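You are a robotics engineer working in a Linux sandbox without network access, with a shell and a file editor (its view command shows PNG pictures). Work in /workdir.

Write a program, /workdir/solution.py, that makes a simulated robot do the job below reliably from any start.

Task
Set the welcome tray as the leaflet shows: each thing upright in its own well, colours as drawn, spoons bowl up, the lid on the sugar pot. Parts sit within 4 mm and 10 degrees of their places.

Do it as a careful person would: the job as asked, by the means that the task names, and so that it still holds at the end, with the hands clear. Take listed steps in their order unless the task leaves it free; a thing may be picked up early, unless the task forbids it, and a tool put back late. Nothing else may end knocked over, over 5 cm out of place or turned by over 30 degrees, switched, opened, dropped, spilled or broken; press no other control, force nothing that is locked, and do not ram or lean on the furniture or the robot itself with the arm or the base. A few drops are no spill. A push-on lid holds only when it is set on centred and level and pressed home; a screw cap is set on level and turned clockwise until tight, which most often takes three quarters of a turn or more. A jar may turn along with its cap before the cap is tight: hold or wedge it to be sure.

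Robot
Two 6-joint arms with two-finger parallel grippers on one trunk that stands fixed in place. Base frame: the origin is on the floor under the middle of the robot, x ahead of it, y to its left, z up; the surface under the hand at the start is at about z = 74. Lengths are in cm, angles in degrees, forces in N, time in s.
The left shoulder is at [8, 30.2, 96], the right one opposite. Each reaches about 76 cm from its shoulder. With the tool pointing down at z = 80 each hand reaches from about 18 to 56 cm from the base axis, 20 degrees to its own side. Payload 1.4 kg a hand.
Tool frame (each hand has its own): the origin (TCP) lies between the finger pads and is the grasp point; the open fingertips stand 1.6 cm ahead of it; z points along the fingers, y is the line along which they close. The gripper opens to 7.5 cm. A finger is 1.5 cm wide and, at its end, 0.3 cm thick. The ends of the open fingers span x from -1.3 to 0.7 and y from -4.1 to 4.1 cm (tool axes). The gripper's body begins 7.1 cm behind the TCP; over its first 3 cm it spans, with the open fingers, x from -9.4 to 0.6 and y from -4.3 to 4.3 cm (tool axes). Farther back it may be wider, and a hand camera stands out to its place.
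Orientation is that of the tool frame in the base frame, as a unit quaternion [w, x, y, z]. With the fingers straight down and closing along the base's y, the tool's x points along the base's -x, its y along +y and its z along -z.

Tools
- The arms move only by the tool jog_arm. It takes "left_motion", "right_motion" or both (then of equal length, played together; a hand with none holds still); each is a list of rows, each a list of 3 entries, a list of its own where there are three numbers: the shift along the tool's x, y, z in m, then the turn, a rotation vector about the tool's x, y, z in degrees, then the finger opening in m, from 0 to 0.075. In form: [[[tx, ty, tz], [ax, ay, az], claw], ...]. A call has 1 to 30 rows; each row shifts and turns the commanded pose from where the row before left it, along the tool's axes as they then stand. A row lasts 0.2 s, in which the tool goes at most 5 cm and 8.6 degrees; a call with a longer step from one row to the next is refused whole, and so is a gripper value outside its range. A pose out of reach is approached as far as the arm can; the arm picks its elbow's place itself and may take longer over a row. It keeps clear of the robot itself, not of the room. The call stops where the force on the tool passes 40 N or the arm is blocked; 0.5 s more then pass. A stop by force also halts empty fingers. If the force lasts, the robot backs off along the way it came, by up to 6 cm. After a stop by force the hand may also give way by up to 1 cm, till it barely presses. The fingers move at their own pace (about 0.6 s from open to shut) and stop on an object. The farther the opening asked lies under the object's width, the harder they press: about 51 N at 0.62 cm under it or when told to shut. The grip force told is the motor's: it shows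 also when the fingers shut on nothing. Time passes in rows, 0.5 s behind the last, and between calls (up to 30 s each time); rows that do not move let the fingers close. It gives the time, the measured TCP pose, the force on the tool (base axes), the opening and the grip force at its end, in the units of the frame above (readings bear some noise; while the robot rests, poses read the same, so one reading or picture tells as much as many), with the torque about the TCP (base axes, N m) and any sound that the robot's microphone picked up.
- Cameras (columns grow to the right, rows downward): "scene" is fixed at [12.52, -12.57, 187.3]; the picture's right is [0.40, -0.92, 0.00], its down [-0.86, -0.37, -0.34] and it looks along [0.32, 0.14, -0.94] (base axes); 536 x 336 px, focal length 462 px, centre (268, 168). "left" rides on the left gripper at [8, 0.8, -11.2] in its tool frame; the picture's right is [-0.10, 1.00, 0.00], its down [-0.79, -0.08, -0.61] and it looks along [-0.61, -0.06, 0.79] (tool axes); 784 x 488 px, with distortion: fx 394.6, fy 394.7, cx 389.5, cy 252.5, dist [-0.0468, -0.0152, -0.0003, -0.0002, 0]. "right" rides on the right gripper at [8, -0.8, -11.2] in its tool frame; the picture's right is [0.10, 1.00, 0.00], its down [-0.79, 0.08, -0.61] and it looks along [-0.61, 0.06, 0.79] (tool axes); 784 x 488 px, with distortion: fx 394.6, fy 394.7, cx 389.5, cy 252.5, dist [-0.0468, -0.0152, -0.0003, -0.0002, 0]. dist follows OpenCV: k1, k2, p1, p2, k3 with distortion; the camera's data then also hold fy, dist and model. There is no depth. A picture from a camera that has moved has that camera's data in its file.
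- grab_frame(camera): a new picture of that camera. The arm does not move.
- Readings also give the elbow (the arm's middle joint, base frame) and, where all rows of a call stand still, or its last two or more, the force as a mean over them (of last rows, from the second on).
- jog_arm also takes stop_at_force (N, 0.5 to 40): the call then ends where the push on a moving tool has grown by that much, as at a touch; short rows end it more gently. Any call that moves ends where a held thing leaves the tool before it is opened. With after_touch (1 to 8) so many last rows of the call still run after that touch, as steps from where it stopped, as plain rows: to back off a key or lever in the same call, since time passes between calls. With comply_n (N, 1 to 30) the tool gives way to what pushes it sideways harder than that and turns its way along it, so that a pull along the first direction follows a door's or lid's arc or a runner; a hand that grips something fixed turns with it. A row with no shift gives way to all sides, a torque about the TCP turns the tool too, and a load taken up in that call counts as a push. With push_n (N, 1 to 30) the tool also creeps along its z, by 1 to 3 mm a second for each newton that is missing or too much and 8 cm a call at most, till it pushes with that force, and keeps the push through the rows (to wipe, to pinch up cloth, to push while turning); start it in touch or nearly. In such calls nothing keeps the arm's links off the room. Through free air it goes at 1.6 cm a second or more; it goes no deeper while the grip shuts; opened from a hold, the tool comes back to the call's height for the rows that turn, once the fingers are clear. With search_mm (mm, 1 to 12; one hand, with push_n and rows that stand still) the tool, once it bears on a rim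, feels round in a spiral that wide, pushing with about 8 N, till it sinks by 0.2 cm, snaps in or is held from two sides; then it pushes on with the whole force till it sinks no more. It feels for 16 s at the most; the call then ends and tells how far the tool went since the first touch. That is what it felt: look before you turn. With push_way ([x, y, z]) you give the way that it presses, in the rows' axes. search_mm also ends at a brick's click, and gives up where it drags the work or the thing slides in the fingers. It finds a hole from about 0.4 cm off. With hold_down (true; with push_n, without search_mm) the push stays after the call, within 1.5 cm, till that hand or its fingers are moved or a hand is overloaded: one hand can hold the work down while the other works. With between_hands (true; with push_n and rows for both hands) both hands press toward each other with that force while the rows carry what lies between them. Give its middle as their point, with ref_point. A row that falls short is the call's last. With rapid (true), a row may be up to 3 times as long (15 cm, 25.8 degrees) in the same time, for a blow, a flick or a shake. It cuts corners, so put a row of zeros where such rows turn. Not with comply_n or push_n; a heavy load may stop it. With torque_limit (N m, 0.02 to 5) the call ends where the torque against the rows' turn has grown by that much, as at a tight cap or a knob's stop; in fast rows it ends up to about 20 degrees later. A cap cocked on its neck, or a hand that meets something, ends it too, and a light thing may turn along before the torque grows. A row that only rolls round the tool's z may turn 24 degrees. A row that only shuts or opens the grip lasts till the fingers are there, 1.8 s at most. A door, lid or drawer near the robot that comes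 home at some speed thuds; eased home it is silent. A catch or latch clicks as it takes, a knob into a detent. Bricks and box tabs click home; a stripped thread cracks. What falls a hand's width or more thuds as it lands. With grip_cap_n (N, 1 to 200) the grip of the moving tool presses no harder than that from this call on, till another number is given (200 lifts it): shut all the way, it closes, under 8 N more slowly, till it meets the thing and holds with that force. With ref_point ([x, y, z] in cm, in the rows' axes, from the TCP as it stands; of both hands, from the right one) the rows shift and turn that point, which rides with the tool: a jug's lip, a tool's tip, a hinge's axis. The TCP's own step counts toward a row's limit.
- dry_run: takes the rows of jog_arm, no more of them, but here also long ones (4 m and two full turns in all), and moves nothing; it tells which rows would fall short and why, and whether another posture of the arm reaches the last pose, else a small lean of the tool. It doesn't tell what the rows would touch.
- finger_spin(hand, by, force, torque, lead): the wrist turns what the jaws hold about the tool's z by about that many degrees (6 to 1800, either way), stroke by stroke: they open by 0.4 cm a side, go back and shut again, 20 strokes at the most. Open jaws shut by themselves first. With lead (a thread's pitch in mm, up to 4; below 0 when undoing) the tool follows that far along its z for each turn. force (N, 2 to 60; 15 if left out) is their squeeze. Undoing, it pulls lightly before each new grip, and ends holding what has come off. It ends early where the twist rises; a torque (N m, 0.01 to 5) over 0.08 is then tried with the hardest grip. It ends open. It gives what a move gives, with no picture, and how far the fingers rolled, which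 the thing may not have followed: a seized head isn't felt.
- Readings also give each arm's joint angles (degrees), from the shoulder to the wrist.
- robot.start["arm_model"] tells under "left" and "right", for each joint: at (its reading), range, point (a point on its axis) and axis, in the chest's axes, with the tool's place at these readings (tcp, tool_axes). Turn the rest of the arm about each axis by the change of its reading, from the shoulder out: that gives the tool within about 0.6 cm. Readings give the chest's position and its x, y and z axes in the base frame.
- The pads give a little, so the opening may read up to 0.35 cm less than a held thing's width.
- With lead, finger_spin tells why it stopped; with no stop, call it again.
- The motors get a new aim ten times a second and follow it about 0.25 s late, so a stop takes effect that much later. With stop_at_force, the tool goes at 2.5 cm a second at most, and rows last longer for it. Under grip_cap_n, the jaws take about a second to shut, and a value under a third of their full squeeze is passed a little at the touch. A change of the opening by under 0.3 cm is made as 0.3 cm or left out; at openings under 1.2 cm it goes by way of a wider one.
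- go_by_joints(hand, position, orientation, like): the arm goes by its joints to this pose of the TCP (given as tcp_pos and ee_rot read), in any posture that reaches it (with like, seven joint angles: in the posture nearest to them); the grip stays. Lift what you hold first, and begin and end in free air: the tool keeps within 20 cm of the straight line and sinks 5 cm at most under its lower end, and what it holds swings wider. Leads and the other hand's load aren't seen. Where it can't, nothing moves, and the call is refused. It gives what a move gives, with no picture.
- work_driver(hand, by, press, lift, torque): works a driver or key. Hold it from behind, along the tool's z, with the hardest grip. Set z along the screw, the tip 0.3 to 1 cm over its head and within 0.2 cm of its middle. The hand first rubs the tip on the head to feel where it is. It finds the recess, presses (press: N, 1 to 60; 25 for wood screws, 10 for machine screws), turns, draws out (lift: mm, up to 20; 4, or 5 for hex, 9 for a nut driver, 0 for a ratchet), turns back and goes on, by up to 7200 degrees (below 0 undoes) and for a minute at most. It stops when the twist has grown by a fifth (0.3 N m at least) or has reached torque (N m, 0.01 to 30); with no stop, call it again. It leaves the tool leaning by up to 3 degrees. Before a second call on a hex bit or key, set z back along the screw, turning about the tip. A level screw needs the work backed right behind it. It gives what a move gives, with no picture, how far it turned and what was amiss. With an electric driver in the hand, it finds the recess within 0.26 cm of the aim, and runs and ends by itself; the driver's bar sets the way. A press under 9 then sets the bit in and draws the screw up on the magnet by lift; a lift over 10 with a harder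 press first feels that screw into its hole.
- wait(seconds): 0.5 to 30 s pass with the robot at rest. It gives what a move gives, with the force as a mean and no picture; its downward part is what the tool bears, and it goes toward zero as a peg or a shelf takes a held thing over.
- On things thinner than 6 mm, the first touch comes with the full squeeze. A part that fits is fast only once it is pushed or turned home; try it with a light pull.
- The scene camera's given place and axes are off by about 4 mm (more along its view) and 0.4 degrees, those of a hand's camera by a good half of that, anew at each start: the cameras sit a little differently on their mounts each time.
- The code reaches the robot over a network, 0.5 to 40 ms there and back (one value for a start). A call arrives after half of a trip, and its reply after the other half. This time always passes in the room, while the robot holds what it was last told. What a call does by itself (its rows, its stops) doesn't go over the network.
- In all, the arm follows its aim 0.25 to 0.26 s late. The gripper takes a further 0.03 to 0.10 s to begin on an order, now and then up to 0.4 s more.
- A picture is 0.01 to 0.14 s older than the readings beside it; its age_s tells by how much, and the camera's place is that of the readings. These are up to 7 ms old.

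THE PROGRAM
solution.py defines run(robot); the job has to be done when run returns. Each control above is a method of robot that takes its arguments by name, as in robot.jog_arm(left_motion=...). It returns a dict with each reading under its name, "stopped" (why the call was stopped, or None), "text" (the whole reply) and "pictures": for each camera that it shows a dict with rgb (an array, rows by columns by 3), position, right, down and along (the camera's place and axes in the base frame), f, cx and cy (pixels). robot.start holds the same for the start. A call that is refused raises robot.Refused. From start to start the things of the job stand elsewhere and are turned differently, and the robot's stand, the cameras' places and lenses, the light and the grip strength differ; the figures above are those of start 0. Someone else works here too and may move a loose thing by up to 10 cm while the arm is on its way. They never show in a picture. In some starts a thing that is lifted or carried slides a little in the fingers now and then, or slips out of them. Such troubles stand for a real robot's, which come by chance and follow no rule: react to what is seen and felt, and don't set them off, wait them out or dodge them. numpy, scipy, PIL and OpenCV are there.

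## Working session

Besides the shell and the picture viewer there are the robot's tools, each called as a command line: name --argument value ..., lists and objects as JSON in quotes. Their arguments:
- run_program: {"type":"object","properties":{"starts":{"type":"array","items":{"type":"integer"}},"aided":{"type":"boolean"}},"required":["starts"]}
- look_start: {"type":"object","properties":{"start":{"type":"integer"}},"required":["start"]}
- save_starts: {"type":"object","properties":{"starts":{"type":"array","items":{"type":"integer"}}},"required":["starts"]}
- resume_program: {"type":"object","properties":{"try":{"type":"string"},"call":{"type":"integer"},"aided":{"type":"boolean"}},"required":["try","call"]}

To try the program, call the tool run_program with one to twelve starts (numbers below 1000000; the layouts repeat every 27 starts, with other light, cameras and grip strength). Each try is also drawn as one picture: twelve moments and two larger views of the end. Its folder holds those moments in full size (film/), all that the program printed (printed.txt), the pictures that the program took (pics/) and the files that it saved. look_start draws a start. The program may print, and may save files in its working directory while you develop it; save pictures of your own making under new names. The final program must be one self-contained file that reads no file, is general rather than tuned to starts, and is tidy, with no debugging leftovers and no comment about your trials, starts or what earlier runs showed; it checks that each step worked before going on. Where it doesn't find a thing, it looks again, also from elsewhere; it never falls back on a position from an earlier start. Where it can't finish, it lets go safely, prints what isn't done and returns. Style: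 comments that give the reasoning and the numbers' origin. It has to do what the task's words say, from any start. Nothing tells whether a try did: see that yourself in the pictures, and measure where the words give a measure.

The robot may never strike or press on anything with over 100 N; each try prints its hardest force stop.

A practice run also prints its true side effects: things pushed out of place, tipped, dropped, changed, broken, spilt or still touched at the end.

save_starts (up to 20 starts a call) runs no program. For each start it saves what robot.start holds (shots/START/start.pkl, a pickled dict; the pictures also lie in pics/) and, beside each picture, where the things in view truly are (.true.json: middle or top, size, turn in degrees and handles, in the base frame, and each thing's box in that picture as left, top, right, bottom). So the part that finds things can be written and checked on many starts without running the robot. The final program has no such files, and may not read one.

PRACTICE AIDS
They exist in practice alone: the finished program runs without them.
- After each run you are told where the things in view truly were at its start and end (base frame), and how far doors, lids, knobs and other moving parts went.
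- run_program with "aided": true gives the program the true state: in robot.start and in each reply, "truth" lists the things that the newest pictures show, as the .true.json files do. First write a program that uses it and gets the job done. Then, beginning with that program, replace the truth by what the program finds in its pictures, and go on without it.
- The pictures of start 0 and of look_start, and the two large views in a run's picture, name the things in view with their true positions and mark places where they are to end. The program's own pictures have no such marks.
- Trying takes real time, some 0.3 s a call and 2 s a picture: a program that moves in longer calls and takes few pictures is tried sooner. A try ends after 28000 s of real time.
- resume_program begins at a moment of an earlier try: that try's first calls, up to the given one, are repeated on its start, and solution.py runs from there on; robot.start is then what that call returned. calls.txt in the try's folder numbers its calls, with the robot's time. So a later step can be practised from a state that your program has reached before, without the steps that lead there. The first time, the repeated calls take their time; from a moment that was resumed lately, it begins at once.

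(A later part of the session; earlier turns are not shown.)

```bash
cd /workdir/src; sed -n 1,400p 60_job.py
```

```text
# ------------------------------------------------------------------------------------- the job

PRESS = 0.5             # how far the aim leads when setting down: about 2.5 N


class Job:
    def __init__(self, robot):
        self.robot, self.rng = robot, np.random.default_rng(0)
        self.base = shift(-48, 12)          # the middle of where the tray may stand, till it is found
        self.arms = [Arm(robot, name, self.base) for name in ("right", "left")]
        self.arms[0].other, self.arms[1].other = self.arms[::-1]
        self.things = []
        self.last_seen = None               # where a thing went missing, till it has been looked for

    # ---- what is known

    @property
    def missing(self):
        names = [sort_of(step) for step in STEPS]
        for thing in self.things:
            names.remove(thing.name)
        return names

    @property
    def undone(self):
        return [step for step in STEPS if not self.placed(step)]

    def placed(self, step):
        """The thing that fulfils a step.  A cup's well is round, so its handle needs a check of its own."""
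        return next((t for t in self.things if t.seat == step and (t.name != "cup" or angle_between(t.pose[:3, 0], -X) < 9)), None)

    def at_rest(self, *without):
        return [t for t in self.things if t not in without and all(t is not arm.load for arm in self.arms)]

    def blockers(self, *without):
        platform = (block(*PLATFORM[:2], (80, PLATFORM[2])), self.base, 0.5)
        return FIXED + [platform] + [b for thing in self.at_rest(*without) for b in thing.blockers()]

    def room(self, *without, blind=False):
        """What the hands must keep clear of.  `blind` allows for the tallest thing at any spot."""
        prisms = [prism(*PLATFORM[:2], PLATFORM[2] + 1.5, self.base), prism(*MAT, MAT_Z), prism(*TRAY, TRAY_Z),
                  prism(*RACK, RACK_Z), prism(*CLOTHS)]
        prisms += [p for thing in self.at_rest(*without) for p in thing.prisms()]
        return Obstacles(prisms + [prism(*TABLE, 87.0)] * blind)

    def lose(self, thing):
        self.things.remove(thing)
        self.last_seen = thing.centre

    # ---- travelling

    def go(self, arm, joints, room):
        path = route(arm, arm.joints, joints, room, arm.balls())
        if path is None or not arm.allows(path):
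            return False
        arm.follow(path)
        return True

    def park(self, arm):
        """Off to the arm's own side, out of the other's way and of the pictures; if the other bars the way, it goes first."""
        for mover, column in itertools.product((arm, arm.other, arm), ([50, 27, 27, 80, 0, 0], [60, 32, 30, 70, 0, 0])):
            if not (arm.parked or mover.parked):
                joints = from_column(column) * (SIDE[mover.name], 1, 1, 1, 1, 1)
                mover.parked = self.go(mover, joints, self.room(blind=bool(self.missing)))
        if not arm.parked:
            raise Trouble(f"the {arm.name} arm finds no way to its side")

    # ---- looking

    def perches(self, arm, count):
        """Random postures high over everything, and the camera's poses in them."""
        column = self.rng.uniform([-85, 14, 14, 55, -40, -112], [35, 51, 36, 120, 40, 112], (4 * count, 6))
        joints = from_column(column * (SIDE[arm.name], 1, 1, 1, 1, 1))
        joints = joints[arm.slack(joints) > 3]
        joints = joints[self.room(blind=True).clearance(arm.pose_at(joints), hand_balls(FULLY_OPEN)[::3]) > 1.9][:count]
        return joints, arm.pose_at(joints) @ arm.mount

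    def outlooks(self, arm, points):
        """Postures to look from, their cameras' places, and how well each shows each point."""
        joints, cameras = self.perches(arm, 1200)
        rays = points - cameras[:, None, :3, 3]
        free = arm.lens.free_mask(arm.mount, FULLY_OPEN, margin=22)
        quality = lookup(free, arm.lens.project(rays @ cameras[:, :3, :3])).astype(float)
        # Far and flat views count for less, and those over the platform's edge for nothing.
        quality *= np.minimum(36 / np.linalg.norm(rays, axis=-1), 1) ** 2 * np.clip((62 - angle_between(rays, -Z)) / 22, 0, 1)
        crossing = apply(inv(self.base), points + rays / rays[..., 2:] * (PLATFORM[2] - points[:, 2:]))
        return joints, cameras[:, :3, 3], quality * (crossing[..., 0] > PLATFORM[0][1] + 1)

    def perch(self, arm, joints, merit):
        """Goes to the posture of most merit that can be reached; gives its number, or None."""
        arm.opening = FULLY_OPEN
        return next((k for k in np.argsort(-merit)[:40] if merit[k] > 0 and self.go(arm, joints[k], self.room(blind=True))), None)

    def look_from(self, arm, joints, merit):
        k = self.perch(arm, joints, merit)
        if k is None:
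            raise Trouble(f"the {arm.name} arm finds no way to look")
        return k, arm.look(self.blockers())

    def calibrate(self, arm):
        """Views of the whole tray from very different postures bring out the joints' errors."""
        joints, _, quality = self.outlooks(arm, grid(np.arange(-10.0, 11, 2.5), np.arange(-17.5, 18, 2.5), [TRAY_Z]))
        shows, views = quality.mean(1), []
        apart = np.full(len(joints), 150.0)
        while arm.calibration.sightings < 4:
            if len(views) == 12:
                raise Trouble(f"the {arm.name} camera does not make out the tray")
            k, view = self.look_from(arm, joints, shows ** 2 * apart)
            apart = np.minimum(apart, np.linalg.norm((joints - joints[k]) * (1, 1, 1, 1, 1.5, 0.5), axis=1))
            views.append(view)
        return views

    def cover(self, arm, points, need, most):
        """Looks till each point has been seen as often as `need` says, which it counts down."""
        joints, eyes, quality = self.outlooks(arm, points)
        views = []
        while len(views) < most:
            gain = np.minimum(quality, need).sum(1)
            if gain.max() < 0.012 * len(points):
                break
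            self.park(arm.other)
            k, view = self.look_from(arm, joints, gain / (1 + abs(joints - arm.joints).max(1) / 400))
            need -= np.minimum(quality[k], need)
            quality *= np.clip(np.linalg.norm(eyes - eyes[k], axis=1) / 12, 0, 1)[:, None]
            views.append(view)
        return views

    def watch(self, centre, radius, most):
        """Views of a round part of the table from several sides; the nearer arm takes the first ones."""
        points = grid(*[np.arange(low, high, 2.5) for low, high in TABLE], [TRAY_Z])
        distance = np.linalg.norm(points[:, :2] - centre[:2], axis=1)
        points = points[distance < distance.min() + radius]
        need, views = np.full(len(points), 2.5), []
        for arm in sorted(self.arms, key=lambda a: np.linalg.norm(a.calibration.foot[:2, 3] - centre[:2])):
            if need.mean() > 0.6:
                views += self.cover(arm, points, need, most)
        return views

    def locate_tray(self):
        """Finds the tray in the scene camera's picture; if need be with the arms out of the way."""
        picture = self.robot.start["pictures"]["scene"]
        for _ in range(3):
            base = find_tray(picture)
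            if base is not None:
                self.base = base
                for arm in self.arms:
                    arm.calibration = Calibration(base @ arm.foot_in_base)
                return
            for arm in self.arms:
                self.park(arm)
            picture = self.robot.grab_frame(camera="scene")["pictures"]["scene"]
        raise Trouble("the tray is not in sight")

    def survey(self):
        """Calibrates both arms and finds all the things."""
        points = grid(*[np.arange(low, high, 3) for low, high in TABLE], [TRAY_Z])
        points = points[~inside(points, TRAY, -1) & (points[:, 0] < MAT[0][1] + 1)]
        views = []
        for arm in self.arms:
            self.park(arm.other)
            own = points[points[:, 1] * SIDE[arm.name] > -3]
            new = self.calibrate(arm) + self.cover(arm, own, np.full(len(own), 2.0), 9)
            arm.find_fingers(new)
            for view in new:
                arm.realign(view, self.blockers())
            views += new
        self.things = [Thing(sort_of(slot), SEATS[slot][0], slot) for slot in SLOTS]
        for thing in self.at_rest():
            self.confirm(thing, views)
        self.things += find_things(self.missing, views, self.things, self.rng)
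        if self.missing:
            self.search()

    def search(self):
        """Looks for the missing things: round the spot where one went missing, then everywhere."""
        areas = [(self.last_seen, 15, 4)] * (self.last_seen is not None) + [(np.zeros(2), 100, 9)]
        views = []
        for area in areas:
            views += self.watch(*area)
            for thing in self.at_rest():
                if not thing.seat:
                    self.confirm(thing, views)
            self.things += find_things(self.missing, views, self.things, self.rng)
            self.last_seen = None
            if not self.missing:
                return

    def confirm(self, thing, views):
        """Measures a thing anew.  True if it is there, False if it is gone, None if the views can't tell."""
        # The lid hides most of the pot, and vouches for it.
        if thing.seat == "pot" and self.placed("lid"):
            return None
        under = self.placed("pot") if thing.seat == "lid" else None
        others = [b for other in self.at_rest(thing, under) if np.linalg.norm(other.centre - thing.centre) < 25 for b in other.blockers()]
        views = best_views([view.without(others) for view in views], thing.centre, 0.7 * thing.kind.size, 4)
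        if not views:
            return None
        blockers = self.blockers(thing)
        seen = reconsider(examine(thing.name, thing.pose, views, blockers, 0.7, known=True), views, blockers)
        # Glossy things mirror their surroundings, so a good outline is enough; a fair one needs the colours too.
        if seen.share + max(seen.colour, seen.colour / 4) > 0.6 and seen.share > 0.3:
            thing.pose, thing.seat = seen.pose, seen.seat
            return True
        if seen.share + seen.colour < (0.1 if thing.seat else 0.35) and seen.shown > 0.3 * thing.kind.size ** 2:
            self.lose(thing)
            return False
        return None

    def review(self, thing, views):
        """Whether a thing is seen where the hand is going; raises Trouble if it or a neighbour is gone."""
        near = [other for other in self.at_rest(thing) if not other.seat and np.linalg.norm(other.centre - thing.centre) < 12]
        found = {other: self.confirm(other, views) for other in [thing] + near}
        for other, there in found.items():
            if there is False:
                raise Trouble(f"the {other.name} is not where it was")
        return found[thing]

    def call_witness(self, arm):
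        """Brings the other arm's camera to where it sees the held thing from a second side, if it can.

        The hand's own camera rides with the thing, so it tells little about its distance and its swivel.
        """
        other = arm.other
        other.opening = FULLY_OPEN
        points = apply(arm.tool @ arm.hold, arm.load.kind.points[:30])
        centre = points.mean(0)
        joints, cameras = self.perches(other, 6000)
        free = other.lens.free_mask(other.mount, FULLY_OPEN, margin=15)

        def framed(spots):
            return lookup(free, other.lens.project((spots - cameras[:, None, :3, 3]) @ cameras[:, :3, :3])).mean(1)

        # The thing has to be in the picture now and once it is down, and so should be some landmarks.
        rays = centre - cameras[:, :3, 3]
        parallax = np.linalg.norm(np.cross(unit(rays), unit(centre - (arm.tool @ arm.mount)[:3, 3])), axis=1)
        area = np.maximum(-unit(rays) @ (arm.tool @ arm.hold)[:3, :3] @ arm.load.kind.areas.T, 0).sum(1)
        merit = (framed(np.r_[points, points - 3.5 * Z]) ** 8 * np.clip(framed(LANDMARKS[::20, :3]), 0.05, 0.3) * area
                 * (parallax / np.maximum(np.linalg.norm(rays, axis=1), 25)) ** 2)
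        merit[np.argsort(-merit)[500:]] = 0
        # The working arm needs room to rise, too.
        work = np.array([arm.raised(arm.joints, height) for height in (-4, 0, 4, 8)])
        busy, likely = np.vstack([arm.bulk(q) for q in work[1::2]]), np.nonzero(merit)[0]
        blockers = arm.fingers() + [b for b in self.blockers() if b[2] > 0.2 or np.linalg.norm(b[1][:2, 3] - centre[:2]) < 14]
        for k, gap in zip(likely, other.apart(joints[likely], work)):
            eye = cameras[k, :3, 3]
            hidden = (np.linalg.norm(np.cross(busy[:, None, :3] - eye, unit(points - eye)), axis=-1) < busy[:, 3:]).any(0)
            for solid, pose, grow in blockers if gap > 3 else ():
                hidden |= solid.hides(pose, eye, points, grow)
            merit[k] *= (gap > 3) * max(0.8 - hidden.mean(), 0) ** 2
        self.perch(other, joints, merit)

    def look_on(self):
        """Views by the arms that are at work."""
        return [arm.look(self.blockers()) for arm in self.arms if not arm.parked]

    def view_load(self, arm):
        """Views in which the fingers are not masked out, and all that may hide the thing between them."""
        views = [view.without([]) for view in self.look_on()]
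        for view in views:
            view.free = view.with_fingers
        return views, self.blockers() + arm.fingers() + arm.other.fingers()

    def check_load(self, arm):
        """Looks, and measures how the thing lies between the fingers; gives whether it has slid."""
        views, blockers = self.view_load(arm)
        thing, tool, before = arm.load, arm.tool, arm.hold
        axes = np.kron(np.eye(2), tool[:3, :3])

        def fit(hold, slide, swivel):
            """The pads fix the thing across them; it may slide between them and swivel about their axis."""
            carry = lever(apply(tool @ hold, thing.kind.middle) - apply(tool, PAD)) @ axes
            doubt = carry @ spread((slide, 0.05, slide), (1, swivel, 1)) @ carry.T
            pose, _, share = fit_outline(thing.kind, tool @ hold, doubt, views, blockers, 0.5)
            return share, inv(tool) @ pose

        def slid(slides, swivels, hinge=0):
            x, z, swivel = grid(slides, slides, swivels).T
            return shift(PAD[0] + x, 0, PAD[2] + z) @ turn(X, hinge) @ turn(Y, swivel) @ shift(*-PAD) @ before

        def bordered(holds):
            pinched = (holds @ shift(z=10.5))[:, 2, 3] < FINGER[0, 0] + 0.1
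            return holds[np.argmax(pinched * border_contrast(tool @ holds, views[arm is self.arms[0]]))]

        # The outline is easily mistaken for an edge inside it, such as that of a bright top.
        if thing.name == "card" and len(views) > 1:
            # A card that is pinched by its very top may hinge there, but that needs good evidence.
            fits = [fit(bordered(slid(np.arange(-1.2, 1.3, 0.15), np.arange(-10, 11), hinge)), 0.1, 1.5) for hinge in range(-4, 5, 2)]
            thing.share, hold = max(fits, key=lambda result: result[0] - abs(result[1][1, 3]) / 4)
        else:
            fits = [fit(before @ shift(z=up), *((0.2, 3) if len(views) > 1 else (0.04, 0.5))) for up in (0, 0.4, -0.4)]
            thing.share, hold = max(fits, key=lambda result: result[0] + 0.15 * (result is fits[0]))
        if thing.share < 0.8:
            holds = slid(np.arange(-1.5, 1.6, 0.5), np.arange(-42, 43, 7))
            likeliest = holds[np.argsort(-support(thing.kind, tool @ holds, views, 200)[0])[:4]]
            # A capsule may also have been mistaken end for end.
            flipped = [end_for_end(thing.kind, before)] * ("capsule" in thing.name)
            share, other = max((fit(start, 0.4, 6) for start in [before, *likeliest, *flipped]), key=lambda result: result[0])
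            if share > max(thing.share + 0.3 / len(views), 0.5):
                thing.share, hold = share, other
        if thing.share > 0.3:
            arm.hold = hold
        thing.pose = tool @ arm.hold
        change = between(shift(*-PAD) @ before, shift(*-PAD) @ arm.hold)
        return np.linalg.norm(change[:3]) > 0.7 or np.linalg.norm(change[3:]) > 6

    # ---- handling

    def plans(self, step, tried):
        """Plans for a step, the cheapest first; after them plans that clear a neighbour out of the way."""
        goal = SEATS[step][0].copy()
        if step == "lid":
            goal[:2, 3] = (goal[:2, 3] + self.placed("pot").pose[:2, 3]) / 2
        things = [t for t in self.things if t.name == sort_of(step) and not (t.seat in STEPS and t.seat != step)]
        in_the_well = [t for t in self.at_rest(self.placed("pot")) if np.linalg.norm(t.centre[:2] - goal[:2, 3]) < 3 and t.seat in (None, step)]
        if any(t in things for t in in_the_well):
            things = [t for t in things if t in in_the_well]
        elif in_the_well:
            yield self.clearing(in_the_well[0], in_the_well[0], tried)
        yield from sorted((Plan(t, [goal], step, self.arms, self.room(t), tried) for t in things), key=lambda plan: plan.cost)
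        for thing in things:
            near = sorted((t for t in self.at_rest(thing) if t.kind.stands and np.linalg.norm(t.centre - thing.centre) < 14),
                          key=lambda t: np.linalg.norm(t.centre - thing.centre) + 6 * bool(t.seat))[:5]
            for group in [[other] for other in near] + [near]:
                if np.isfinite(Plan(thing, [goal], step, self.arms, self.room(thing, *group), tried).cost):
                    yield from (self.clearing(other, thing, tried) for other in group)

    def clearing(self, other, thing, tried):
        """A plan that stands another thing well away from one that it hinders."""
        spots = [pose for pose in resting_places(other, self.room()) if pose[2, 2] > 0.9 and np.linalg.norm(pose[:3, 3] - thing.centre) > 13]
        return Plan(other, spots[:40], None, self.arms, self.room(other), tried)

    def first_move(self, plan):
        """The rows of the plan's best first move whose ends the arm is really allowed to reach, if any."""
        for _ in range(25):
            if not np.isfinite(plan.cost):
                break
            take, leave = plan.first_move()
            arm = self.arms[take["arm"]]
            self.park(arm.other)
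            for row in (take, leave):
                over = arm.raised(row["joints"], 6)
                path = route(arm, arm.joints, over, plan.room, hand_balls(plan.grips["span"][take["grip"]] + TAKE))
                if path is None or not arm.allows(np.vstack([path, np.linspace(over, row["joints"], 4)])):
                    plan.forbid(row)
                    break
            else:
                return take, leave
        return None

    def widest(self, tool, thing, least):
        """An opening for the fingers round a thing: up to 1 cm more than the least, where there is room."""
        openings = np.minimum(least + np.array([0, 0.35, 0.7, 1.0]), FULLY_OPEN)
        gaps = self.room(thing).clearance(np.array([tool] * 4), hand_balls(openings))
        return openings[gaps >= np.minimum((openings - least) / 2 + 0.4, gaps[0])].max()

    def approach(self, arm, thing, pose, grip):
        """Brings the open hand over a thing, measuring it on the way; gives the tool's pose for the grip."""
        tool, before = pose @ grip["tool"], thing.pose
        arm.opening = self.widest(tool, thing, grip["span"] + TAKE)
        clear = headroom(tool, thing, 0.9)
        # The first look is from above the tallest thing, in case one has been moved here.
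        views = []
        for height in (max(MAT_Z + 9 - tool[2, 3], clear) + 3, clear):
            if not self.go(arm, arm.raised(arm.solve(tool), height), self.room()):
                raise Trouble(f"no way to the {thing.name}")
            views.append(arm.look(self.blockers()))
            # The card is seen edge-on from here; its slot tells more than the picture.
            if thing.name == "card" and thing.seat:
                continue
            seen = self.review(thing, views)
            tool = thing.pose @ inv(before) @ pose @ grip["tool"]
            gap = self.room(thing).clearance(tool[None], hand_balls(grip["span"] + TAKE))[0]
            if arm.slack(arm.solve(tool)) < 0 or gap < 0.02 or np.linalg.norm(between(before, thing.pose)[3:]) > 15:
                raise Trouble(f"the {thing.name} needs another grip")
            if not (seen or thing.seat or thing.doubted or height > clear):
                thing.doubted = True
                self.confirm(thing, self.watch(thing.centre, 6, 3))
                raise Trouble(f"the {thing.name} had to be looked at from elsewhere")
        return tool

    def pick(self, arm, thing, tool, grip):
        """Grips a thing and lifts it off."""
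        up, clear = way_up(tool), headroom(tool, thing, 0.6)
        arm.opening = self.widest(tool, thing, grip["span"] + TAKE)
        for height in (clear, min(clear - 0.3, 0.8), 0):
            arm.glide(shift(*height * up) @ tool)
        for allowed in (0.12, 0.25, 0.4):
            if np.linalg.norm(between(tool, arm.tool)[:3]) > allowed:
                arm.glide(tool)
        if np.linalg.norm(between(tool, arm.tool)[:3]) > 0.6:
            self.lose(thing)
            raise Trouble(f"the fingers met something at the {thing.name}")
        gripping = arm.tool
        arm.shut(SQUEEZE * {"spoon": 2, "card": 0.45}.get(thing.name, 1))
        # The pads give by up to 0.35 cm; a card that stands askew between them keeps them apart.
        if not max(grip["width"] - 0.6, 0.04) < arm.width < grip["width"] + (0.9 if thing.name == "card" else 0.35):
            self.lose(thing)
            raise Trouble(f"the fingers shut at {arm.width:.1f} cm on the {thing.name}")
```

```bash
cd /workdir/src; sed -n 401,710p 60_job.py
```

```text
        # The fingers have centred the thing and squared it with their pads; the hand sinks a little while they shut.
        planned = inv(grip["tool"])
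        found = inv(gripping if thing.name == "card" else arm.tool) @ tool @ planned
        arm.hold = nudge(planned, between(planned, found) * (1, 0, 1, 0, 1, 0))
        arm.load, arm.gripped, thing.seat, thing.doubted = thing, grip["width"], None, False
        if thing.name == "card":
            self.draw_out(arm)
        else:
            arm.glide(shift(z=3) @ arm.tool, touching=True)

    @staticmethod
    def draw_out(arm):
        """Lifts the lightly gripped card out of its slot.

        Slanting fingers wring the card's top toward the robot, which jams it like a drawer; so the
        wrist leans outward, by no more than it takes for the card to come a little.  Between these
        pulls the card leans as far as the slot lets it.  Thus it is in line with the pads before it
        is free, and doesn't snap out of them.
        """
        joints, start, pull = arm.joints, arm.tool, 0.5

        def haul(by, tilt):
            tool = arm.pose_at(arm.raised(joints, (to_column(arm.joints) - to_column(joints))[2] + by))
            arm.glide(swung(tool, tilt - tilt_of(tool)), touching=True)

        while arm.tool[2, 3] < start[2, 3] + 2.2:
            if pull > 3:
                arm.open(1.2)
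                arm.glide(start, touching=True)
                raise Trouble("the card is stuck in its slot")
            if arm.width > 0.22:
                haul(0.3, tilt_of(arm.tool) - 2)
            settled = arm.tool
            for lead in np.arange(0, 11, 1.5):
                haul(pull, tilt_of(settled) + lead)
                if arm.tool[2, 3] > settled[2, 3] + 0.15:
                    break
            else:
                pull += 0.3
        arm.shut(2 * SQUEEZE)

    def set_down(self, arm, target, depth):
        """Lowers the held thing to a pose that lies `depth` below a rim.

        True if it got there, False if it doesn't go in, None if it has slid in the fingers.
        """
        def off():
            return (arm.tool @ arm.hold)[:3, 3] - target[:3, 3]

        def bring(height, touching=False):
            arm.glide(shift(z=height) @ target @ inv(arm.hold), 0.6, touching)

        def sink():
            """Goes down till the thing stalls, most gently at the rim and the floor; true if at the floor."""
            for _ in range(8):
                height = off()[2]
                bring(height - PRESS * (1 if min(height, abs(height - depth)) < 0.5 else 2), touching=True)
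                if off()[2] > height - 0.15:
                    break
            return off()[2] < (depth / 2 if depth else 0.9)

        for attempt in range(5):
            if self.check_load(arm):
                return None
            for height in (1, 0.5, 0.25) if depth else (1,):
                bring(depth + height)
            bring(depth - PRESS, touching=True)
            down = sink()
            if depth and not down:
                arm.stir(0.35 + 0.05 * attempt)
                down = sink()
            if down and not depth:
                return True
            if down:
                self.check_load(arm)
                if np.linalg.norm(np.maximum(off(), (-np.inf, -np.inf, 0))) < 0.45 and angle_between((arm.tool @ arm.hold)[:3, 2], Z) < 8:
                    return True
            arm.glide(shift(z=depth + 1.8 - off()[2]) @ arm.tool, touching=True)
        return False

    def slot_in(self, arm, seat, tilt):
        """Brings the card into a slot, where the tool has that tilt in the end; answers as set_down does.

        The card leans with the tool, and one corner of its foot is the lowest.  That corner is
        pushed across the slot like a chisel, so that it digs in, and then along to the slot's end.
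        The fingers open to a fork and push the card's top upright; it sinks by its own weight.
        """
        (home, depth), card, side = SEATS[seat], arm.load, SIDE[arm.name]
        corner = np.array([-0.1, 4.5 * side, 0])
        end = apply(home, corner * Y) + depth * Z
        # Leaning by three quarters of the tilt, the card needs no more reach than upright.
        attitude = turn(X, -6 * side) @ turn(Y, -0.75 * tilt) @ shift(*-corner)

        def bring(across, along, height, swing=0.0, touching=True):
            arm.glide(swung(shift(*end + (across, along * side, height)) @ attitude @ inv(arm.hold), swing), 0.3, touching)

        def off():
            return (apply(arm.tool @ arm.hold, corner) - end) * (1, side, 1)

        def press(across, along):
            """Presses the corner down till it stalls; gives its height."""
            for _ in range(4):
                height = off()[2]
                bring(across, along, min(height, 0) - 0.6)
                if off()[2] > height - 0.2:
                    break
            return off()[2]

        def catch(most):
            """Lands the corner behind the slot and drags it across; true once it is in and at the slot's end."""
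            for height in (0.8, 0.4):
                bring(0.35, -0.4, height, touching=False)
            top, start = press(0.35, -0.4), off()[0]
            # The wrist is so soft that the corner slides only when the hand has gone well ahead.
            for ahead in np.arange(-0.4, most, 0.2):
                bring(start - ahead, -0.4, top - 0.2, swing=-3)
                if press(min(off()[0], start), -0.4) < top - 0.17 or off()[0] < -0.6:
                    break
            # If it has stayed where it was, it may have landed in the slot; the slot's end will tell.
            # Pressed down, the corner is wedged; it slides along only once it has been eased up.
            for ease in (0.15, 0.25, 0.35):
                across, _, height = off()
                for lift in (0, ease):
                    bring(across, 1.2, height + lift)
                if off()[1] > 0.7 or press(across, 0.3) > max(top - 0.17, -0.3):
                    break
                self.check_load(arm)
                if abs(off()[0]) > 0.5:
                    break
                if off()[1] > -0.2:
                    return True
            return False

        for attempt in range(8):
            bring(0.35, -0.4, 1.5, touching=False)
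            if self.check_load(arm):
                return None
            if not catch(0.7 + 0.2 * attempt):
                arm.glide(shift(z=1.5 - off()[2]) @ arm.tool, touching=True)
                continue
            arm.relax()
            # The fingers go a little deeper over the card, however far it has slid out of them.
            arm.hold = arm.hold @ shift(z=apply(inv(arm.hold), FINGER[0, 0] * Z)[2] - CARD_PINCH + 1.1)
            arm.open(1.2)
            arm.glide(shift(z=0.3) @ askew(seat, 0.875 * tilt, 0.375 * tilt) @ inv(arm.hold), 0.5)
            # If it doesn't sink, 3.4 cm of the card stand askew between the fingers.
            arm.open(max(0.6 + 3.4 * np.tan(np.radians(tilt)), 1.5))
            for lean, height in ((0, 0.2), (-4, 0.1), (0, 0)):
                arm.glide(shift(z=height) @ askew(seat, tilt, lean) @ inv(arm.hold), 0.5)
            card.pose, card.seat = home, seat
            views, blockers = self.view_load(arm)
            seen = examine("card", home, views, blockers, 0.9)
            if seen.seat and seen.share > 0.6:
                arm.hold = inv(arm.tool) @ seen.pose
                return True
            arm.shut(0.45 * SQUEEZE)
            arm.gripped, card.seat = 0.2, None
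            self.draw_out(arm)
        return False

    def release(self, arm, least):
        """Opens the fingers and takes them up off the thing."""
        thing = arm.load
        thing.pose = arm.tool @ arm.hold
        arm.relax()
        arm.open(self.widest(arm.tool, thing, least))
        arm.load = None
        tool = arm.tool
        clear = headroom(tool, thing, 1.5)
        arm.glide(shift(*min(clear, 3) * way_up(tool)) @ tool)
        arm.rise(max(clear - 3, 0) + 2)

    def deliver(self, arm, plan, opening):
        """Sets the held thing down at the best place that takes it."""
        thing, failed = arm.load, set()
        for attempt in range(10):
            try:
                self.park(arm.other)
                targets = [t for t in plan.targets(arm, opening, self.room()) if t[2] not in failed]
                for target, joints, place in targets[:30]:
                    seat = plan.seats.get(place)
                    depth = SEATS[seat][1] if seat else 0
                    if self.go(arm, arm.raised(joints, depth + 2), self.room()):
                        break
                else:
                    failed.update(t[2] for t in targets[:30])
                    continue
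                try_to(self.call_witness, arm)
                if thing.name == "card" and seat:
                    arrived = self.slot_in(arm, seat, angle_between(target[:3, 2], Z))
                else:
                    arrived = self.set_down(arm, target, depth)
            except Trouble as trouble:
                if not arm.gripped:
                    raise
                print(trouble)
                arm.rise(3)
                arrived = False
            if arrived:
                thing.seat = seat
                self.release(arm, opening)
                self.confirm(thing, self.look_on())
                self.park(arm.other)
                return
            if arrived is False:
                print(f"the {thing.name} does not go down there")
                # A flat thing that is laid down can't be picked up again, so it is rather tried anew.
                if thing.kind.stands or attempt % 3 == 2:
                    failed.add(place)
        raise Trouble(f"no way to set the {thing.name} down")

    def recover(self):
        """Brings the hands up and empty; what they still hold is first lowered till it rests on something."""
        upper, lower = sorted(self.arms, key=lambda arm: (bool(arm.load), -arm.tool[2, 3]))
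        for action, arm in ((self.withdraw, upper), (self.park, upper), (self.ground, lower), (self.withdraw, lower)):
            try_to(action, arm)

    def ground(self, arm):
        for _ in range(30 if arm.load and arm.gripped else 0):
            height = arm.tool[2, 3]
            arm.glide(shift(z=-1) @ arm.tool, touching=True)
            if arm.tool[2, 3] > height - 0.3:
                break

    def withdraw(self, arm):
        if arm.load:
            arm.load.pose = arm.tool @ arm.hold
            self.lose(arm.load)
            arm.load = None
        if arm.opening == 0:
            arm.open(arm.width + 1.2)
        if arm.tool[2, 3] < 89:
            arm.rise(90 - arm.tool[2, 3])

    def advance(self, step, tried):
        """Makes one move toward a step; False if there is none to be made."""
        for plan in self.plans(step, tried):
            rows = self.first_move(plan)
            if rows:
                arm, grip = self.arms[rows[0]["arm"]], plan.grips[rows[0]["grip"]]
                try:
                    tool = self.approach(arm, plan.thing, plan.poses[rows[0]["pose"]], grip)
                finally:
                    tried.append(rows[0])
                tried.append(rows[1])
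                self.pick(arm, plan.thing, tool, grip)
                self.deliver(arm, plan, grip["span"] + RELEASE)
                return True
        return False

    def fulfil(self, step):
        """Works on a step till it is done, for twelve moves at most."""
        tried, searches = [], 0
        for _ in range(12):
            try:
                if self.last_seen is not None:
                    self.search()
                if self.placed(step):
                    return
                if not self.advance(step, tried):
                    print(f"{step}: nothing found that can be moved there")
                    if searches == 2:
                        return
                    searches += 1
                    # What seems out of reach may be mismeasured or mistaken.
                    for thing in [t for t in self.things if t.name == sort_of(step) and not t.seat]:
                        self.lose(thing)
                    self.search()
            except Trouble as trouble:
                print(f"{step}: {trouble}")
                self.recover()

    def work(self):
        self.locate_tray()
        self.survey()
        for _ in range(3):
            for step in STEPS:
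                if step != "lid" or self.placed("pot"):
                    self.fulfil(step)
            views = self.watch(np.zeros(2), 17, 4)
            for thing in self.at_rest():
                self.confirm(thing, views)
            if not self.undone:
                return


def headroom(tool, thing, gap):
    """How far the tool has to rise for its fingertips to clear a thing's top by a gap."""
    return apply(thing.pose, thing.kind.hull.corners)[:, 2].max() + gap - apply(tool, FINGER[0, 0] * Z)[2]


def try_to(action, *arguments):
    """Does something whose failure must not keep the rest from being done."""
    try:
        action(*arguments)
    except Trouble as trouble:
        print(trouble)


def run(robot):
    job = Job(robot)
    try_to(job.work)
    job.recover()
    for arm in job.arms:
        try_to(job.park, arm)
    print("Not done: " + ", ".join(job.undone) if job.undone else "The tray is set.")
```

```bash
cd /workdir/dev; cat rr.py; cat spy.py; ls ../runs/038_start18 | head -40; grep -n "spoon 2" ../runs/038_start18/log.txt | head
```

```text
# rr.py RUN a b [arm]: raw readings of calls
import sys,pickle,numpy as np
from prog import *
from cache import rundir
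np.set_printoptions(precision=2,suppress=True,linewidth=200)
f=open(f'/workdir/runs/{rundir(sys.argv[1])}/log.pkl','rb');a,b=map(int,sys.argv[2:4]);s=(sys.argv[4:] or ['right'])[0];n=-1
while n<b:
    name,kw,r=pickle.load(f)
    if name=='note': continue
    n+=1
    if n>=a and name=='jog_arm':
        w,x,y,z=r[s+'_ee_rot'];R=Rotation.from_quat([x,y,z,w]).as_matrix()
        print(n,np.array(r[s+'_tcp_pos']),f'tilt {np.degrees(np.arcsin(R[0,2])):.1f}','F',np.array(r[s+'_contact_force']),'w',r[s+'_width'],r[s+'_finger_force'],np.array(r[s+'_joint angles']).round(1),r['stopped'] or '')
# ---- dev logging
import traceback as _tb
np.set_printoptions(precision=2,suppress=True,linewidth=200)
_NAME={'blue tea carton':'blue tea','green tea carton':'green tea','yellow tea carton':'yellow tea','shortbread packet':'shortbread','small milk bottle':'milk','mini red jam jar':'red jam','mini orange jam jar':'orange jam','mini purple jam jar':'purple jam','gold coffee capsule':'gold capsule','teal coffee capsule':'teal capsule','blue rimmed cup':'cup','coffee spoon':'spoon','green sugar pot':'pot','sugar pot lid':'lid','welcome card':'card'}
class _G: f=None; R=None; J=None; o=None; pic=0; al=[]; troubles=0; budget=2200; maxtr=14
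class _Abort(BaseException): pass
def _log(*a): _print(f'{_G.R.n:4d}',*a,file=_G.f,flush=True)
_print=print
def print(*a,**k):
    _log('PRINT',*a); _G.troubles+=1
    if str(a[0]).startswith(('Not done','The tray')): _print(*a,**k)
def _wrap(cls,name,after=None,before=None):
    f=getattr(cls,name)
    def g(self,*a,**k):
        b=before(self,*a,**k) if before else None
        r=f(self,*a,**k)
        if after: after(self,r,b,*a,**k)
        return r
    setattr(cls,name,g)
def _truth(th):
    T=_G.R.truth
    if not T: return ''
    if _G.o is None:
        sp=[t for t in _G.R.start['truth'] if t['name']=='coffee spoon']
        if not sp: return ''
        s=max(sp,key=lambda t:t['centre'][1])
        _G.o=np.array([round((s['centre'][0]-2.4)/5)*5+2.4-9.55+.3,round((s['centre'][1]+.2)/5)*5-.2+23.0-.27,0])
    c=[t for t in T if _NAME.get(t['name'])==th.name]
    if not c: return ''
    p=th.centre+(1.05*th.pose[:3,0] if th.name=='cup' else 0)
    t=min(c,key=lambda t:np.linalg.norm(t['centre']-_G.o-p))
    return f"err{p-(t['centre']-_G.o)} tilt {angle_between(th.pose[:3,2],Z):.0f}/{t['tilt']}"
_align=align
def align(view,guess,doubt,blockers,tries=1):
    r=_align(view,guess,doubt,blockers,tries); _G.al.append(f'{r[1]}/{r[2]:.2f} d{np.linalg.norm(between(guess,view.pose)[:3]):.2f},{np.linalg.norm(between(guess,view.pose)[3:]):.2f}'); return r
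def _snap(view=None):
    _G.R.note('state',pic=_G.pic,pose=None if view is None else view.pose,things=[(t.name,t.pose,t.seat) for t in _G.J.things],extra=None if view is None else dict(free=np.packbits(view.free),wf=np.packbits(view.with_fingers),arms={a.name:dict(tool=a.tool,width=a.width,hold=a.hold,load=_G.J.things.index(a.load) if a.load in _G.J.things else None,parked=a.parked,mat=a.mat_rgb) for a in _G.J.arms},base=_G.J.base,o=_G.o))
def _a_look(arm,v,b,*a):
    _G.pic+=1; v.pic=_G.pic; _log('  pic',_G.pic,arm.name,*_G.al); _snap(v)
_wrap(Arm,'look',_a_look,lambda *a:_G.al.clear())
_wrap(Arm,'glide',lambda arm,r,b,t,*a,**k:_log('   glide',b,'miss',between(t,arm.tool)[:3],f'{np.linalg.norm(between(t,arm.tool)[3:]):.1f}',(arm.tool@arm.hold)[:3,3] if arm.load else ''),lambda arm,t,*a,**k:between(arm.tool,t)[:3])
_wrap(Arm,'stir',lambda arm,r,b,x:_log('   stir',x,(arm.tool@arm.hold)[:3,3]))
_wrap(Arm,'shut',lambda arm,r,b,*f:_log('  shut',f,arm.width,arm.reply[arm.name+'_finger_force']))
_wrap(Arm,'allows',lambda arm,r,b,p:None if r else _log('  REFUSED',arm.name,p[-1],arm.pose_at(p[-1])[:3,3]))
_wrap(Arm,'find_fingers',lambda arm,r,b,v:_log('mount',arm.mount[:3,3]-arm.given_mount[:3,3],arm.calibration.state[:24]))
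_examine=examine
def examine(*a,**k):
    _G.seen=_examine(*a,**k); return _G.seen
_reconsider=reconsider
def reconsider(t,*a):
    r=_G.seen=_reconsider(t,*a)
    f=lambda t:f"s{t.share:.2f} c{t.colour:.2f} t{angle_between(t.pose[:3,2],Z):.0f} h{np.degrees(np.arctan2(t.pose[1,2],t.pose[0,2])):.0f}"
    if r is not t and angle_between(t.pose[:3,2],r.pose[:3,2])>20: _log('  RECONSIDERED',t.name,f(t),'->',f(r))
    return r
def _a_conf(J,r,b,th,views):
    s=_G.seen
    if s: _log('  confirm',th.name,r,th.seat or '',f'c{s.colour:.2f} s{s.share:.2f} d{np.linalg.norm(s.centre-b):.2f}',th.centre if th.seat else '',_truth(th)); _snap()
def _b_conf(J,th,v):
    _G.seen=None; return th.centre
_wrap(Job,'confirm',_a_conf,_b_conf)
def _a_load(J,r,b,arm,**k):
    m=shift(*arm.load.kind.middle); _log('  load','SLID' if r else '',f's{arm.load.share:.2f} w{arm.width} dh',between(b@m,arm.hold@m),'foot',arm.load.pose[:3,3],_truth(arm.load)); _snap()
_wrap(Job,'check_load',_a_load,lambda J,arm,**k:arm.hold)
_lean=lambda T:np.degrees(np.arctan2(-T[2,0],-T[2,2]))
_wrap(Job,'approach',None,lambda J,arm,th,pose,g:_log('PICK',th.name,arm.name,th.centre,f"lean {_lean(pose@g['tool']):.0f} w{g['width']} site",apply(g['tool'],np.array([-.2,0,.6])),arm.solve(pose@g['tool']).round()))
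_wrap(Job,'set_down',lambda J,r,b,arm,t,d:_log(' DOWN',r,(arm.tool@arm.hold)[:3,3]-t[:3,3]),lambda J,arm,t,d:_log(' PUT',t[:3,3],d,f'lean {_lean(t@inv(arm.hold)):.0f}',arm.solve(t@inv(arm.hold)).round()))
def _check(*a):
    if _G.R.n>_G.budget or _G.troubles>_G.maxtr: raise _Abort()
_wrap(Job,'fulfil',None,lambda J,s:None if J.placed(s) else _log('=====',s,f'cpu {_tm.process_time():.0f}'))
_wrap(Job,'advance',None,_check)
_wrap(Job,'search',lambda J,r,b:(_log('SEARCHED, missing',J.missing),_snap()),lambda J:(_check(),_log('SEARCH',J.missing)))
_wrap(Job,'survey',lambda J,r,b:([_log(' found',t.name,t.seat or '',t.centre,f"c{t.colour:.2f} s{t.share:.2f}",_truth(t)) for t in J.things],_snap()))
_wrap(Job,'__init__',lambda J,*a:setattr(_G,'J',J))
_run=run
def run(robot):
    _G.R=Rec(robot); _G.f=open('log.txt','w')
    if globals().get('_RES'):
        p=_pk.load(open(_RES.rsplit('/',1)[0]+'/log.pkl','rb'))[2]['pictures']
        _G.R.start={**robot.start,'pictures':{k:{**v,'rgb':cv2.imdecode(v['rgb'],1)} for k,v in p.items()}}
    try: _run(_G.R)
    except _Abort: _log('ABORT'); _print('aborted')
    except Exception: _log(_tb.format_exc()); _print('Error')
    _log('END',f'cpu {_tm.process_time():.0f}')
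_wrap(Job,'slot_in',lambda J,r,b,arm,s,t:_log(' DOWN',r,(arm.tool@arm.hold)[:3,3]-SEATS[s][0][:3,3]),lambda J,arm,s,t:_log(' PUT',SEATS[s][0][:3,3],SEATS[s][1],f'lean {t:.0f}',arm.solve(askew(s,t)@inv(arm.hold)).round()))

def _a_wit(J,r,b,arm):
    c=apply(arm.tool@arm.hold,arm.load.kind.middle);e=[c-(a.tool@a.mount)[:3,3] for a in (arm,arm.other)]
    _log('  witness','NONE' if arm.other.parked else f'dist {np.linalg.norm(e[1]):.0f} angle {angle_between(*e):.0f} slant {angle_between(e[1],-Z):.0f}',f'cpu {_tm.process_time()-b:.1f}')
_wrap(Job,'call_witness',_a_wit,lambda *a:_tm.process_time())
# ---- saved states for resume_program
_AF=('play','read','aim','dragged','width','opening','given_mount','mount','mat_rgb','parked','foot_in_base')
def _save(J,step):
    _pk.dump(dict(step=step,n=_G.R.n,pic=_G.pic,o=_G.o,base=J.base,rng=J.rng,last=J.last_seen,things=[(t.name,t.pose,t.seat,t.doubted) for t in J.things],
        arms=[(dict(a.calibration.__dict__),{k:getattr(a,k) for k in _AF},a.lens.__dict__) for a in J.arms]),open(f'job_{_G.R.n}.pk','wb'))
_wrap(Job,'fulfil',None,lambda J,s:None if J.placed(s) else _save(J,s))
def _restore(J,path):
    S=_pk.load(open(path,'rb')); _G.R.n,_G.pic,_G.o=S['n'],S['pic'],S['o']; J.base,J.rng,J.last_seen=S['base'],S['rng'],S['last']
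    for n,p,s,d in S['things']:
        J.things.append(Thing(n,p,s)); J.things[-1].doubted=d
    for a,(c,f,l) in zip(J.arms,S['arms']):
        a.calibration.__dict__.update(c); a.__dict__.update(f); a.lens.__dict__.update(l); a.reply=_G.R.start
    return S['step']
calls.txt
film
film.png
job_1017.pk
job_122.pk
job_159.pk
job_228.pk
job_264.pk
job_359.pk
job_396.pk
job_502.pk
job_566.pk
job_623.pk
job_665.pk
job_704.pk
job_739.pk
job_779.pk
job_84.pk
log.pkl
log.txt
pics
printed.txt
solution.py
659: 779 ===== spoon 2 cpu 139
665: 787 PRINT spoon 2: the spoon needs another grip
678: 804 PRINT spoon 2: the right arm fell short
712: 876 PRINT spoon 2: nothing found that can be moved there
742: 947 PRINT spoon 2: nothing found that can be moved there
771:1017 PRINT spoon 2: nothing found that can be moved there
```

```bash
cd /workdir/src; cat 20_world.py
```

```text
# ------------------------------------------------------------------------- the fixed furniture
# All of it is measured from pictures, in the tray's frame.

TABLE_Z, MAT_Z, TRAY_Z, RACK_Z = 74.0, 75.2, 77.4, 77.2
TRAY = ((-11.3, 11.3), (-18.0, 18.0))
MAT = ((-21.1, 11.0), (-42.9, 42.9))
RACK = ((7.4, 11.0), (-42.0, -20.5))
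TABLE = ((-25.5, 14.0), (-57.0, 57.0))               # the part of it where things may lie
FURNITURE = [block(*TRAY, (MAT_Z, TRAY_Z)), block(*MAT, (TABLE_Z, MAT_Z)), block(*RACK, (MAT_Z, RACK_Z))]
CLOTHS = ((14.0, 40.0), (-60.0, -2.0), 79.5)         # the duster and the shirts behind the mat
LEAFLET = np.array([0.866, 0.0, -0.5, 25.3])         # it leans back by 30 degrees and stands behind this plane
LEAFLET_SPAN = (-3.0, 48.0)
PLATFORM = ((-9.0, 15.6), (-42.0, 42.0), 85.2)       # the arms' common foot plate, in the base frame

# The wells in the leaflet's order: x, y, depth, then the radius, or half the length along x and along y.
WELLS = {
    "blue tea": (6.05, 14.2, 1.6, 1.2, 2.4), "green tea": (6.05, 8.4, 1.6, 1.2, 2.4), "yellow tea": (6.05, 2.6, 1.6, 1.2, 2.4),
    "shortbread 1": (6.05, -3.6, 1.6, 0.9, 1.6), "shortbread 2": (6.05, -8.0, 1.6, 0.9, 1.6), "milk": (6.05, -14.2, 1.6, 2.2),
    "card": (10.25, 2.0, 1.6, 0.16, 4.6),
    "red jam": (-0.75, 14.2, 1.4, 2.1), "orange jam": (-0.75, 8.0, 1.4, 2.1), "purple jam": (-0.75, 1.8, 1.4, 2.1),
    "pot": (-0.15, -5.4, 1.2, 2.7), "spoon 1": (-0.55, -11.4, 1.8, 0.2, 0.48), "spoon 2": (-0.55, -15.4, 1.8, 0.2, 0.48),
    "gold capsule 1": (-7.55, 15.2, 1.2, 1.63), "teal capsule 1": (-7.55, 10.2, 1.2, 1.63),
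    "gold capsule 2": (-7.55, 5.2, 1.2, 1.63), "teal capsule 2": (-7.55, 0.2, 1.2, 1.63),
    "cup 1": (-7.35, -5.8, 1.2, 2.92), "cup 2": (-7.35, -14.0, 1.2, 2.92),
}
# The rack's slots, in which the spoons and the card stand at first.
SLOTS = {"spoon 3": (9.27, -22.75, 1.6, 0.2, 0.48), "spoon 4": (9.27, -27.55, 1.6, 0.2, 0.48), "card 2": (9.07, -36.75, 1.6, 0.16, 4.6)}
STEPS = [step for well in WELLS for step in ((well, "lid") if well == "pot" else (well,))]

# Where a thing stands when it is seated, and how deep below the rim.  The cups' handles point to
# the robot.  The lid's plug reaches 0.7 cm into the pot, which is 4 cm high.
SEATS = {name: (shift(x, y, rim - depth) @ turn(Z, 180 * ("cup" in name)), depth)
         for holes, rim in ((WELLS, TRAY_Z), (SLOTS, RACK_Z)) for name, (x, y, depth, *_) in holes.items()}
SEATS["lid"] = (SEATS["pot"][0] @ shift(z=4.0 - 0.7), 0.7)


def sort_of(seat):
    return seat.rstrip(" 1234")


def inside(points, area, margin=0.0):
    (x0, x1), (y0, y1) = area[:2]
    x, y = points[..., 0], points[..., 1]
    return (x > x0 - margin) & (x < x1 + margin) & (y > y0 - margin) & (y < y1 + margin)


def height_maps():
    """The furniture's height for each millimetre of the table: with the holes closed, and open.

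    The holes are made 2.5 mm wider all round, so that a roughly known thing still sinks in.
    """
    xs, ys = (np.arange(low + 0.05, high, 0.1) for low, high in TABLE)
    points = grid(xs, ys).reshape(len(xs), len(ys), 2)
    tops = np.select([inside(points, TRAY), inside(points, RACK), inside(points, MAT)], [TRAY_Z, RACK_Z, MAT_Z], TABLE_Z)
    floors = tops.copy()
    for x, y, depth, *size in [*WELLS.values(), *SLOTS.values()]:
        off = abs(points - (x, y))
        floors[((off - size).max(-1) if len(size) == 2 else np.linalg.norm(off, axis=-1) - size[0]) < 0.25] -= depth
    return tops, floors


TOPS, FLOORS = height_maps()


def ground_height(points, heights=FLOORS):
    i, j = (np.clip((points[..., k] - TABLE[k][0]) * 10, 0, heights.shape[k] - 1).astype(int) for k in (0, 1))
    return heights[i, j]


def landmark_edges():
    """Points on the wells' rims and the furniture's outlines.

    A row holds the point, the outward direction, how the colour changes going inward, and when
    the point is on the outline: 0 always, 1 if its side faces the camera, -1 if it faces away.
    """
    # A change of hue alone is not mistaken for the edge of a shadow.
    darker, redder = unit(np.array([[-1.0, -1, -1], [1, -0.2, -0.8]]))
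    rows = []

    def sides(xs, ys, heights, changes, pitch):
        corners = np.array([(xs[0], ys[0]), (xs[0], ys[1]), (xs[1], ys[1]), (xs[1], ys[0]), (xs[0], ys[0])])
        for a, b, outward, change in zip(corners, corners[1:], (-X, Y, X, -Y), changes):
            count = int(np.ceil(np.linalg.norm(b - a) / pitch))
            for t, (z, when) in itertools.product((np.arange(count) + 0.5) / count, heights):
                if change is not None:
                    rows.append(np.r_[a + (b - a) * t, z, outward, change, when])

    for x, y, _, *size in WELLS.values():
        if len(size) == 1:
            for a in np.linspace(0, 2 * np.pi, 28, endpoint=False):
                outward = np.array([np.cos(a), np.sin(a), 0])
                rows.append(np.r_[(x, y, TRAY_Z) + size[0] * outward, outward, darker, 0])
        else:
            sides((x - size[0], x + size[0]), (y - size[1], y + size[1]), [(TRAY_Z, 0)], [darker] * 4, 0.6)
    sides(*TRAY, [(TRAY_Z, -1), (MAT_Z + 0.15, 1)], [redder, redder, darker, redder], 0.8)      # its shadow hides the foot
    sides(*MAT, [(MAT_Z, -1), (TABLE_Z, 1)], [-redder] * 4, 1.0)
    sides(*RACK, [(RACK_Z, -1), (MAT_Z + 0.15, 1)], [redder, redder, None, None], 1.0)
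    return np.array(rows)


LANDMARKS = landmark_edges()


# ------------------------------------------------------------------------------------ the hand
# A finger as the cameras show it: at each z of the tool, the x of its back edge and its
# thickness.  Its front edge is straight.

FINGER = np.array([(1.6, -0.4, 0.3), (0.0, -1.75, 0.5), (-1.45, -2.7, 0.7), (-3.2, -3.8, 1.45), (-4.4, -6.3, 2.1),
                   (-5.0, -9.6, 2.4), (-6.5, -9.6, 2.7)])
FINGER_FRONT = 0.7
FULLY_OPEN = 7.5
# Its silhouette in its own hand's camera: x, distance from the pad's face, z.
FINGER_OUTLINE = np.array([(-3.76, 0, -3.2), (-1.72, 0, 0.02), (-0.46, 0, 1.4), (0.6, 0, 1.42), (0.6, 0.28, 1.42),
                           (0.75, 0.66, -1.45), (0.75, 1.56, -3.6)])


def finger_pieces(width):
    """The corners of convex pieces that make up both fingers."""
    return [np.array([(x, side * (width / 2 + y), z) for z, back, thick in FINGER[k:k + 2]
                      for x in (back, FINGER_FRONT) for y in (0, thick)])
            for side in (1, -1) for k in range(len(FINGER) - 1)]


def shut_hand():
    """Balls (x, y, z, radius, finger) that cover the hand: points on the fingers, larger ones behind."""
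    balls = []
    for z in (1.6, 0.8, 0.0, -0.7, -1.45, -2.3, -3.2, -4.4, -5.0):
        back, thick = (np.interp(-z, -FINGER[:, 0], FINGER[:, k]) for k in (1, 2))
        for x in np.linspace(back, FINGER_FRONT, int(np.ceil((FINGER_FRONT - back) / 1.7)) + 1):
            balls += [(x, side * y, z, 0, side) for side in (1, -1) for y in (0, thick)]
    balls += [(x, y, -7.5, 1.2, 0) for x in (-8.6, -6, -3, -0.4) for y in (-3.6, -1.2, 1.2, 3.6)]      # slide rail
    balls += [(-8.3, 0, -9.6, 1.9, 0)] + [(-CRANK, 0, z, 3.0, 0) for z in (-11, -14, -17)]            # motors
    balls += [(x, 0, -12, 0.9, 0) for x in (0, 1.5, 3, 4.5, 6)]                                        # camera rod
    balls += [(8.3, y, -12, 1.8, 0) for y in (-0.8, 0.8)]                                              # camera
    return np.array(balls, float)


SHUT_HAND = shut_hand()


def hand_balls(width):
    """The hand's balls (x, y, z, radius) at an opening, or at each of an array of openings."""
    return SHUT_HAND[:, :4] + np.asarray(width)[..., None, None] / 2 * SHUT_HAND[:, 4:] * (0, 1, 0, 0)


class Obstacles:
    """The room as upright prisms with rounded corners, so that straight up is always free."""

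    def __init__(self, prisms):
        """A prism is x, y, heading, half length, half width, rounding radius, top."""
        self.prisms = np.array(prisms, float).reshape(-1, 7)

    def distance(self, points):
        """From each point to the nearest prism or the leaflet, up to 5 cm; negative inside."""
        flat = points.reshape(-1, 3).astype(np.float32)
        near = np.maximum(-(flat @ LEAFLET[:3] + LEAFLET[3]),
                          np.maximum(LEAFLET_SPAN[0] - flat[:, 1], flat[:, 1] - LEAFLET_SPAN[1]))
        near = np.minimum(near, flat[:, 2] - TABLE_Z)
        for x, y, heading, a, b, radius, top in self.prisms.tolist():
            size = np.hypot(a, b) + radius + 5
            i = np.nonzero((flat[:, 2] < top + 5) & (abs(flat[:, 0] - x) < size) & (abs(flat[:, 1] - y) < size))[0]
            dx, dy, dz = (flat[i] - np.float32([x, y, top])).T
            c, s = np.cos(np.radians(heading)), np.sin(np.radians(heading))
            u, v = abs(c * dx + s * dy) - a, abs(c * dy - s * dx) - b
            side = np.hypot(np.maximum(u, 0), np.maximum(v, 0)) + np.minimum(np.maximum(u, v), 0) - radius
            gap = np.hypot(np.maximum(side, 0), np.maximum(dz, 0)) + np.minimum(np.maximum(side, dz), 0)
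            near[i] = np.minimum(near[i], gap)
        return np.minimum(near, 5).reshape(points.shape[:-1])

    def clearance(self, poses, balls):
        """The least room (up to 2 cm or more) around balls that ride on each of the poses."""
        return (self.distance(apply(poses, balls[..., :3])) - balls[..., 3]).min(-1)


def prism(xs, ys, top, frame=np.eye(4)):
    x, y, _ = apply(frame, np.array([np.mean(xs), np.mean(ys), 0]))
    return (x, y, np.degrees(np.arctan2(frame[1, 0], frame[0, 0])), np.ptp(xs) / 2, np.ptp(ys) / 2, 0, top)
```

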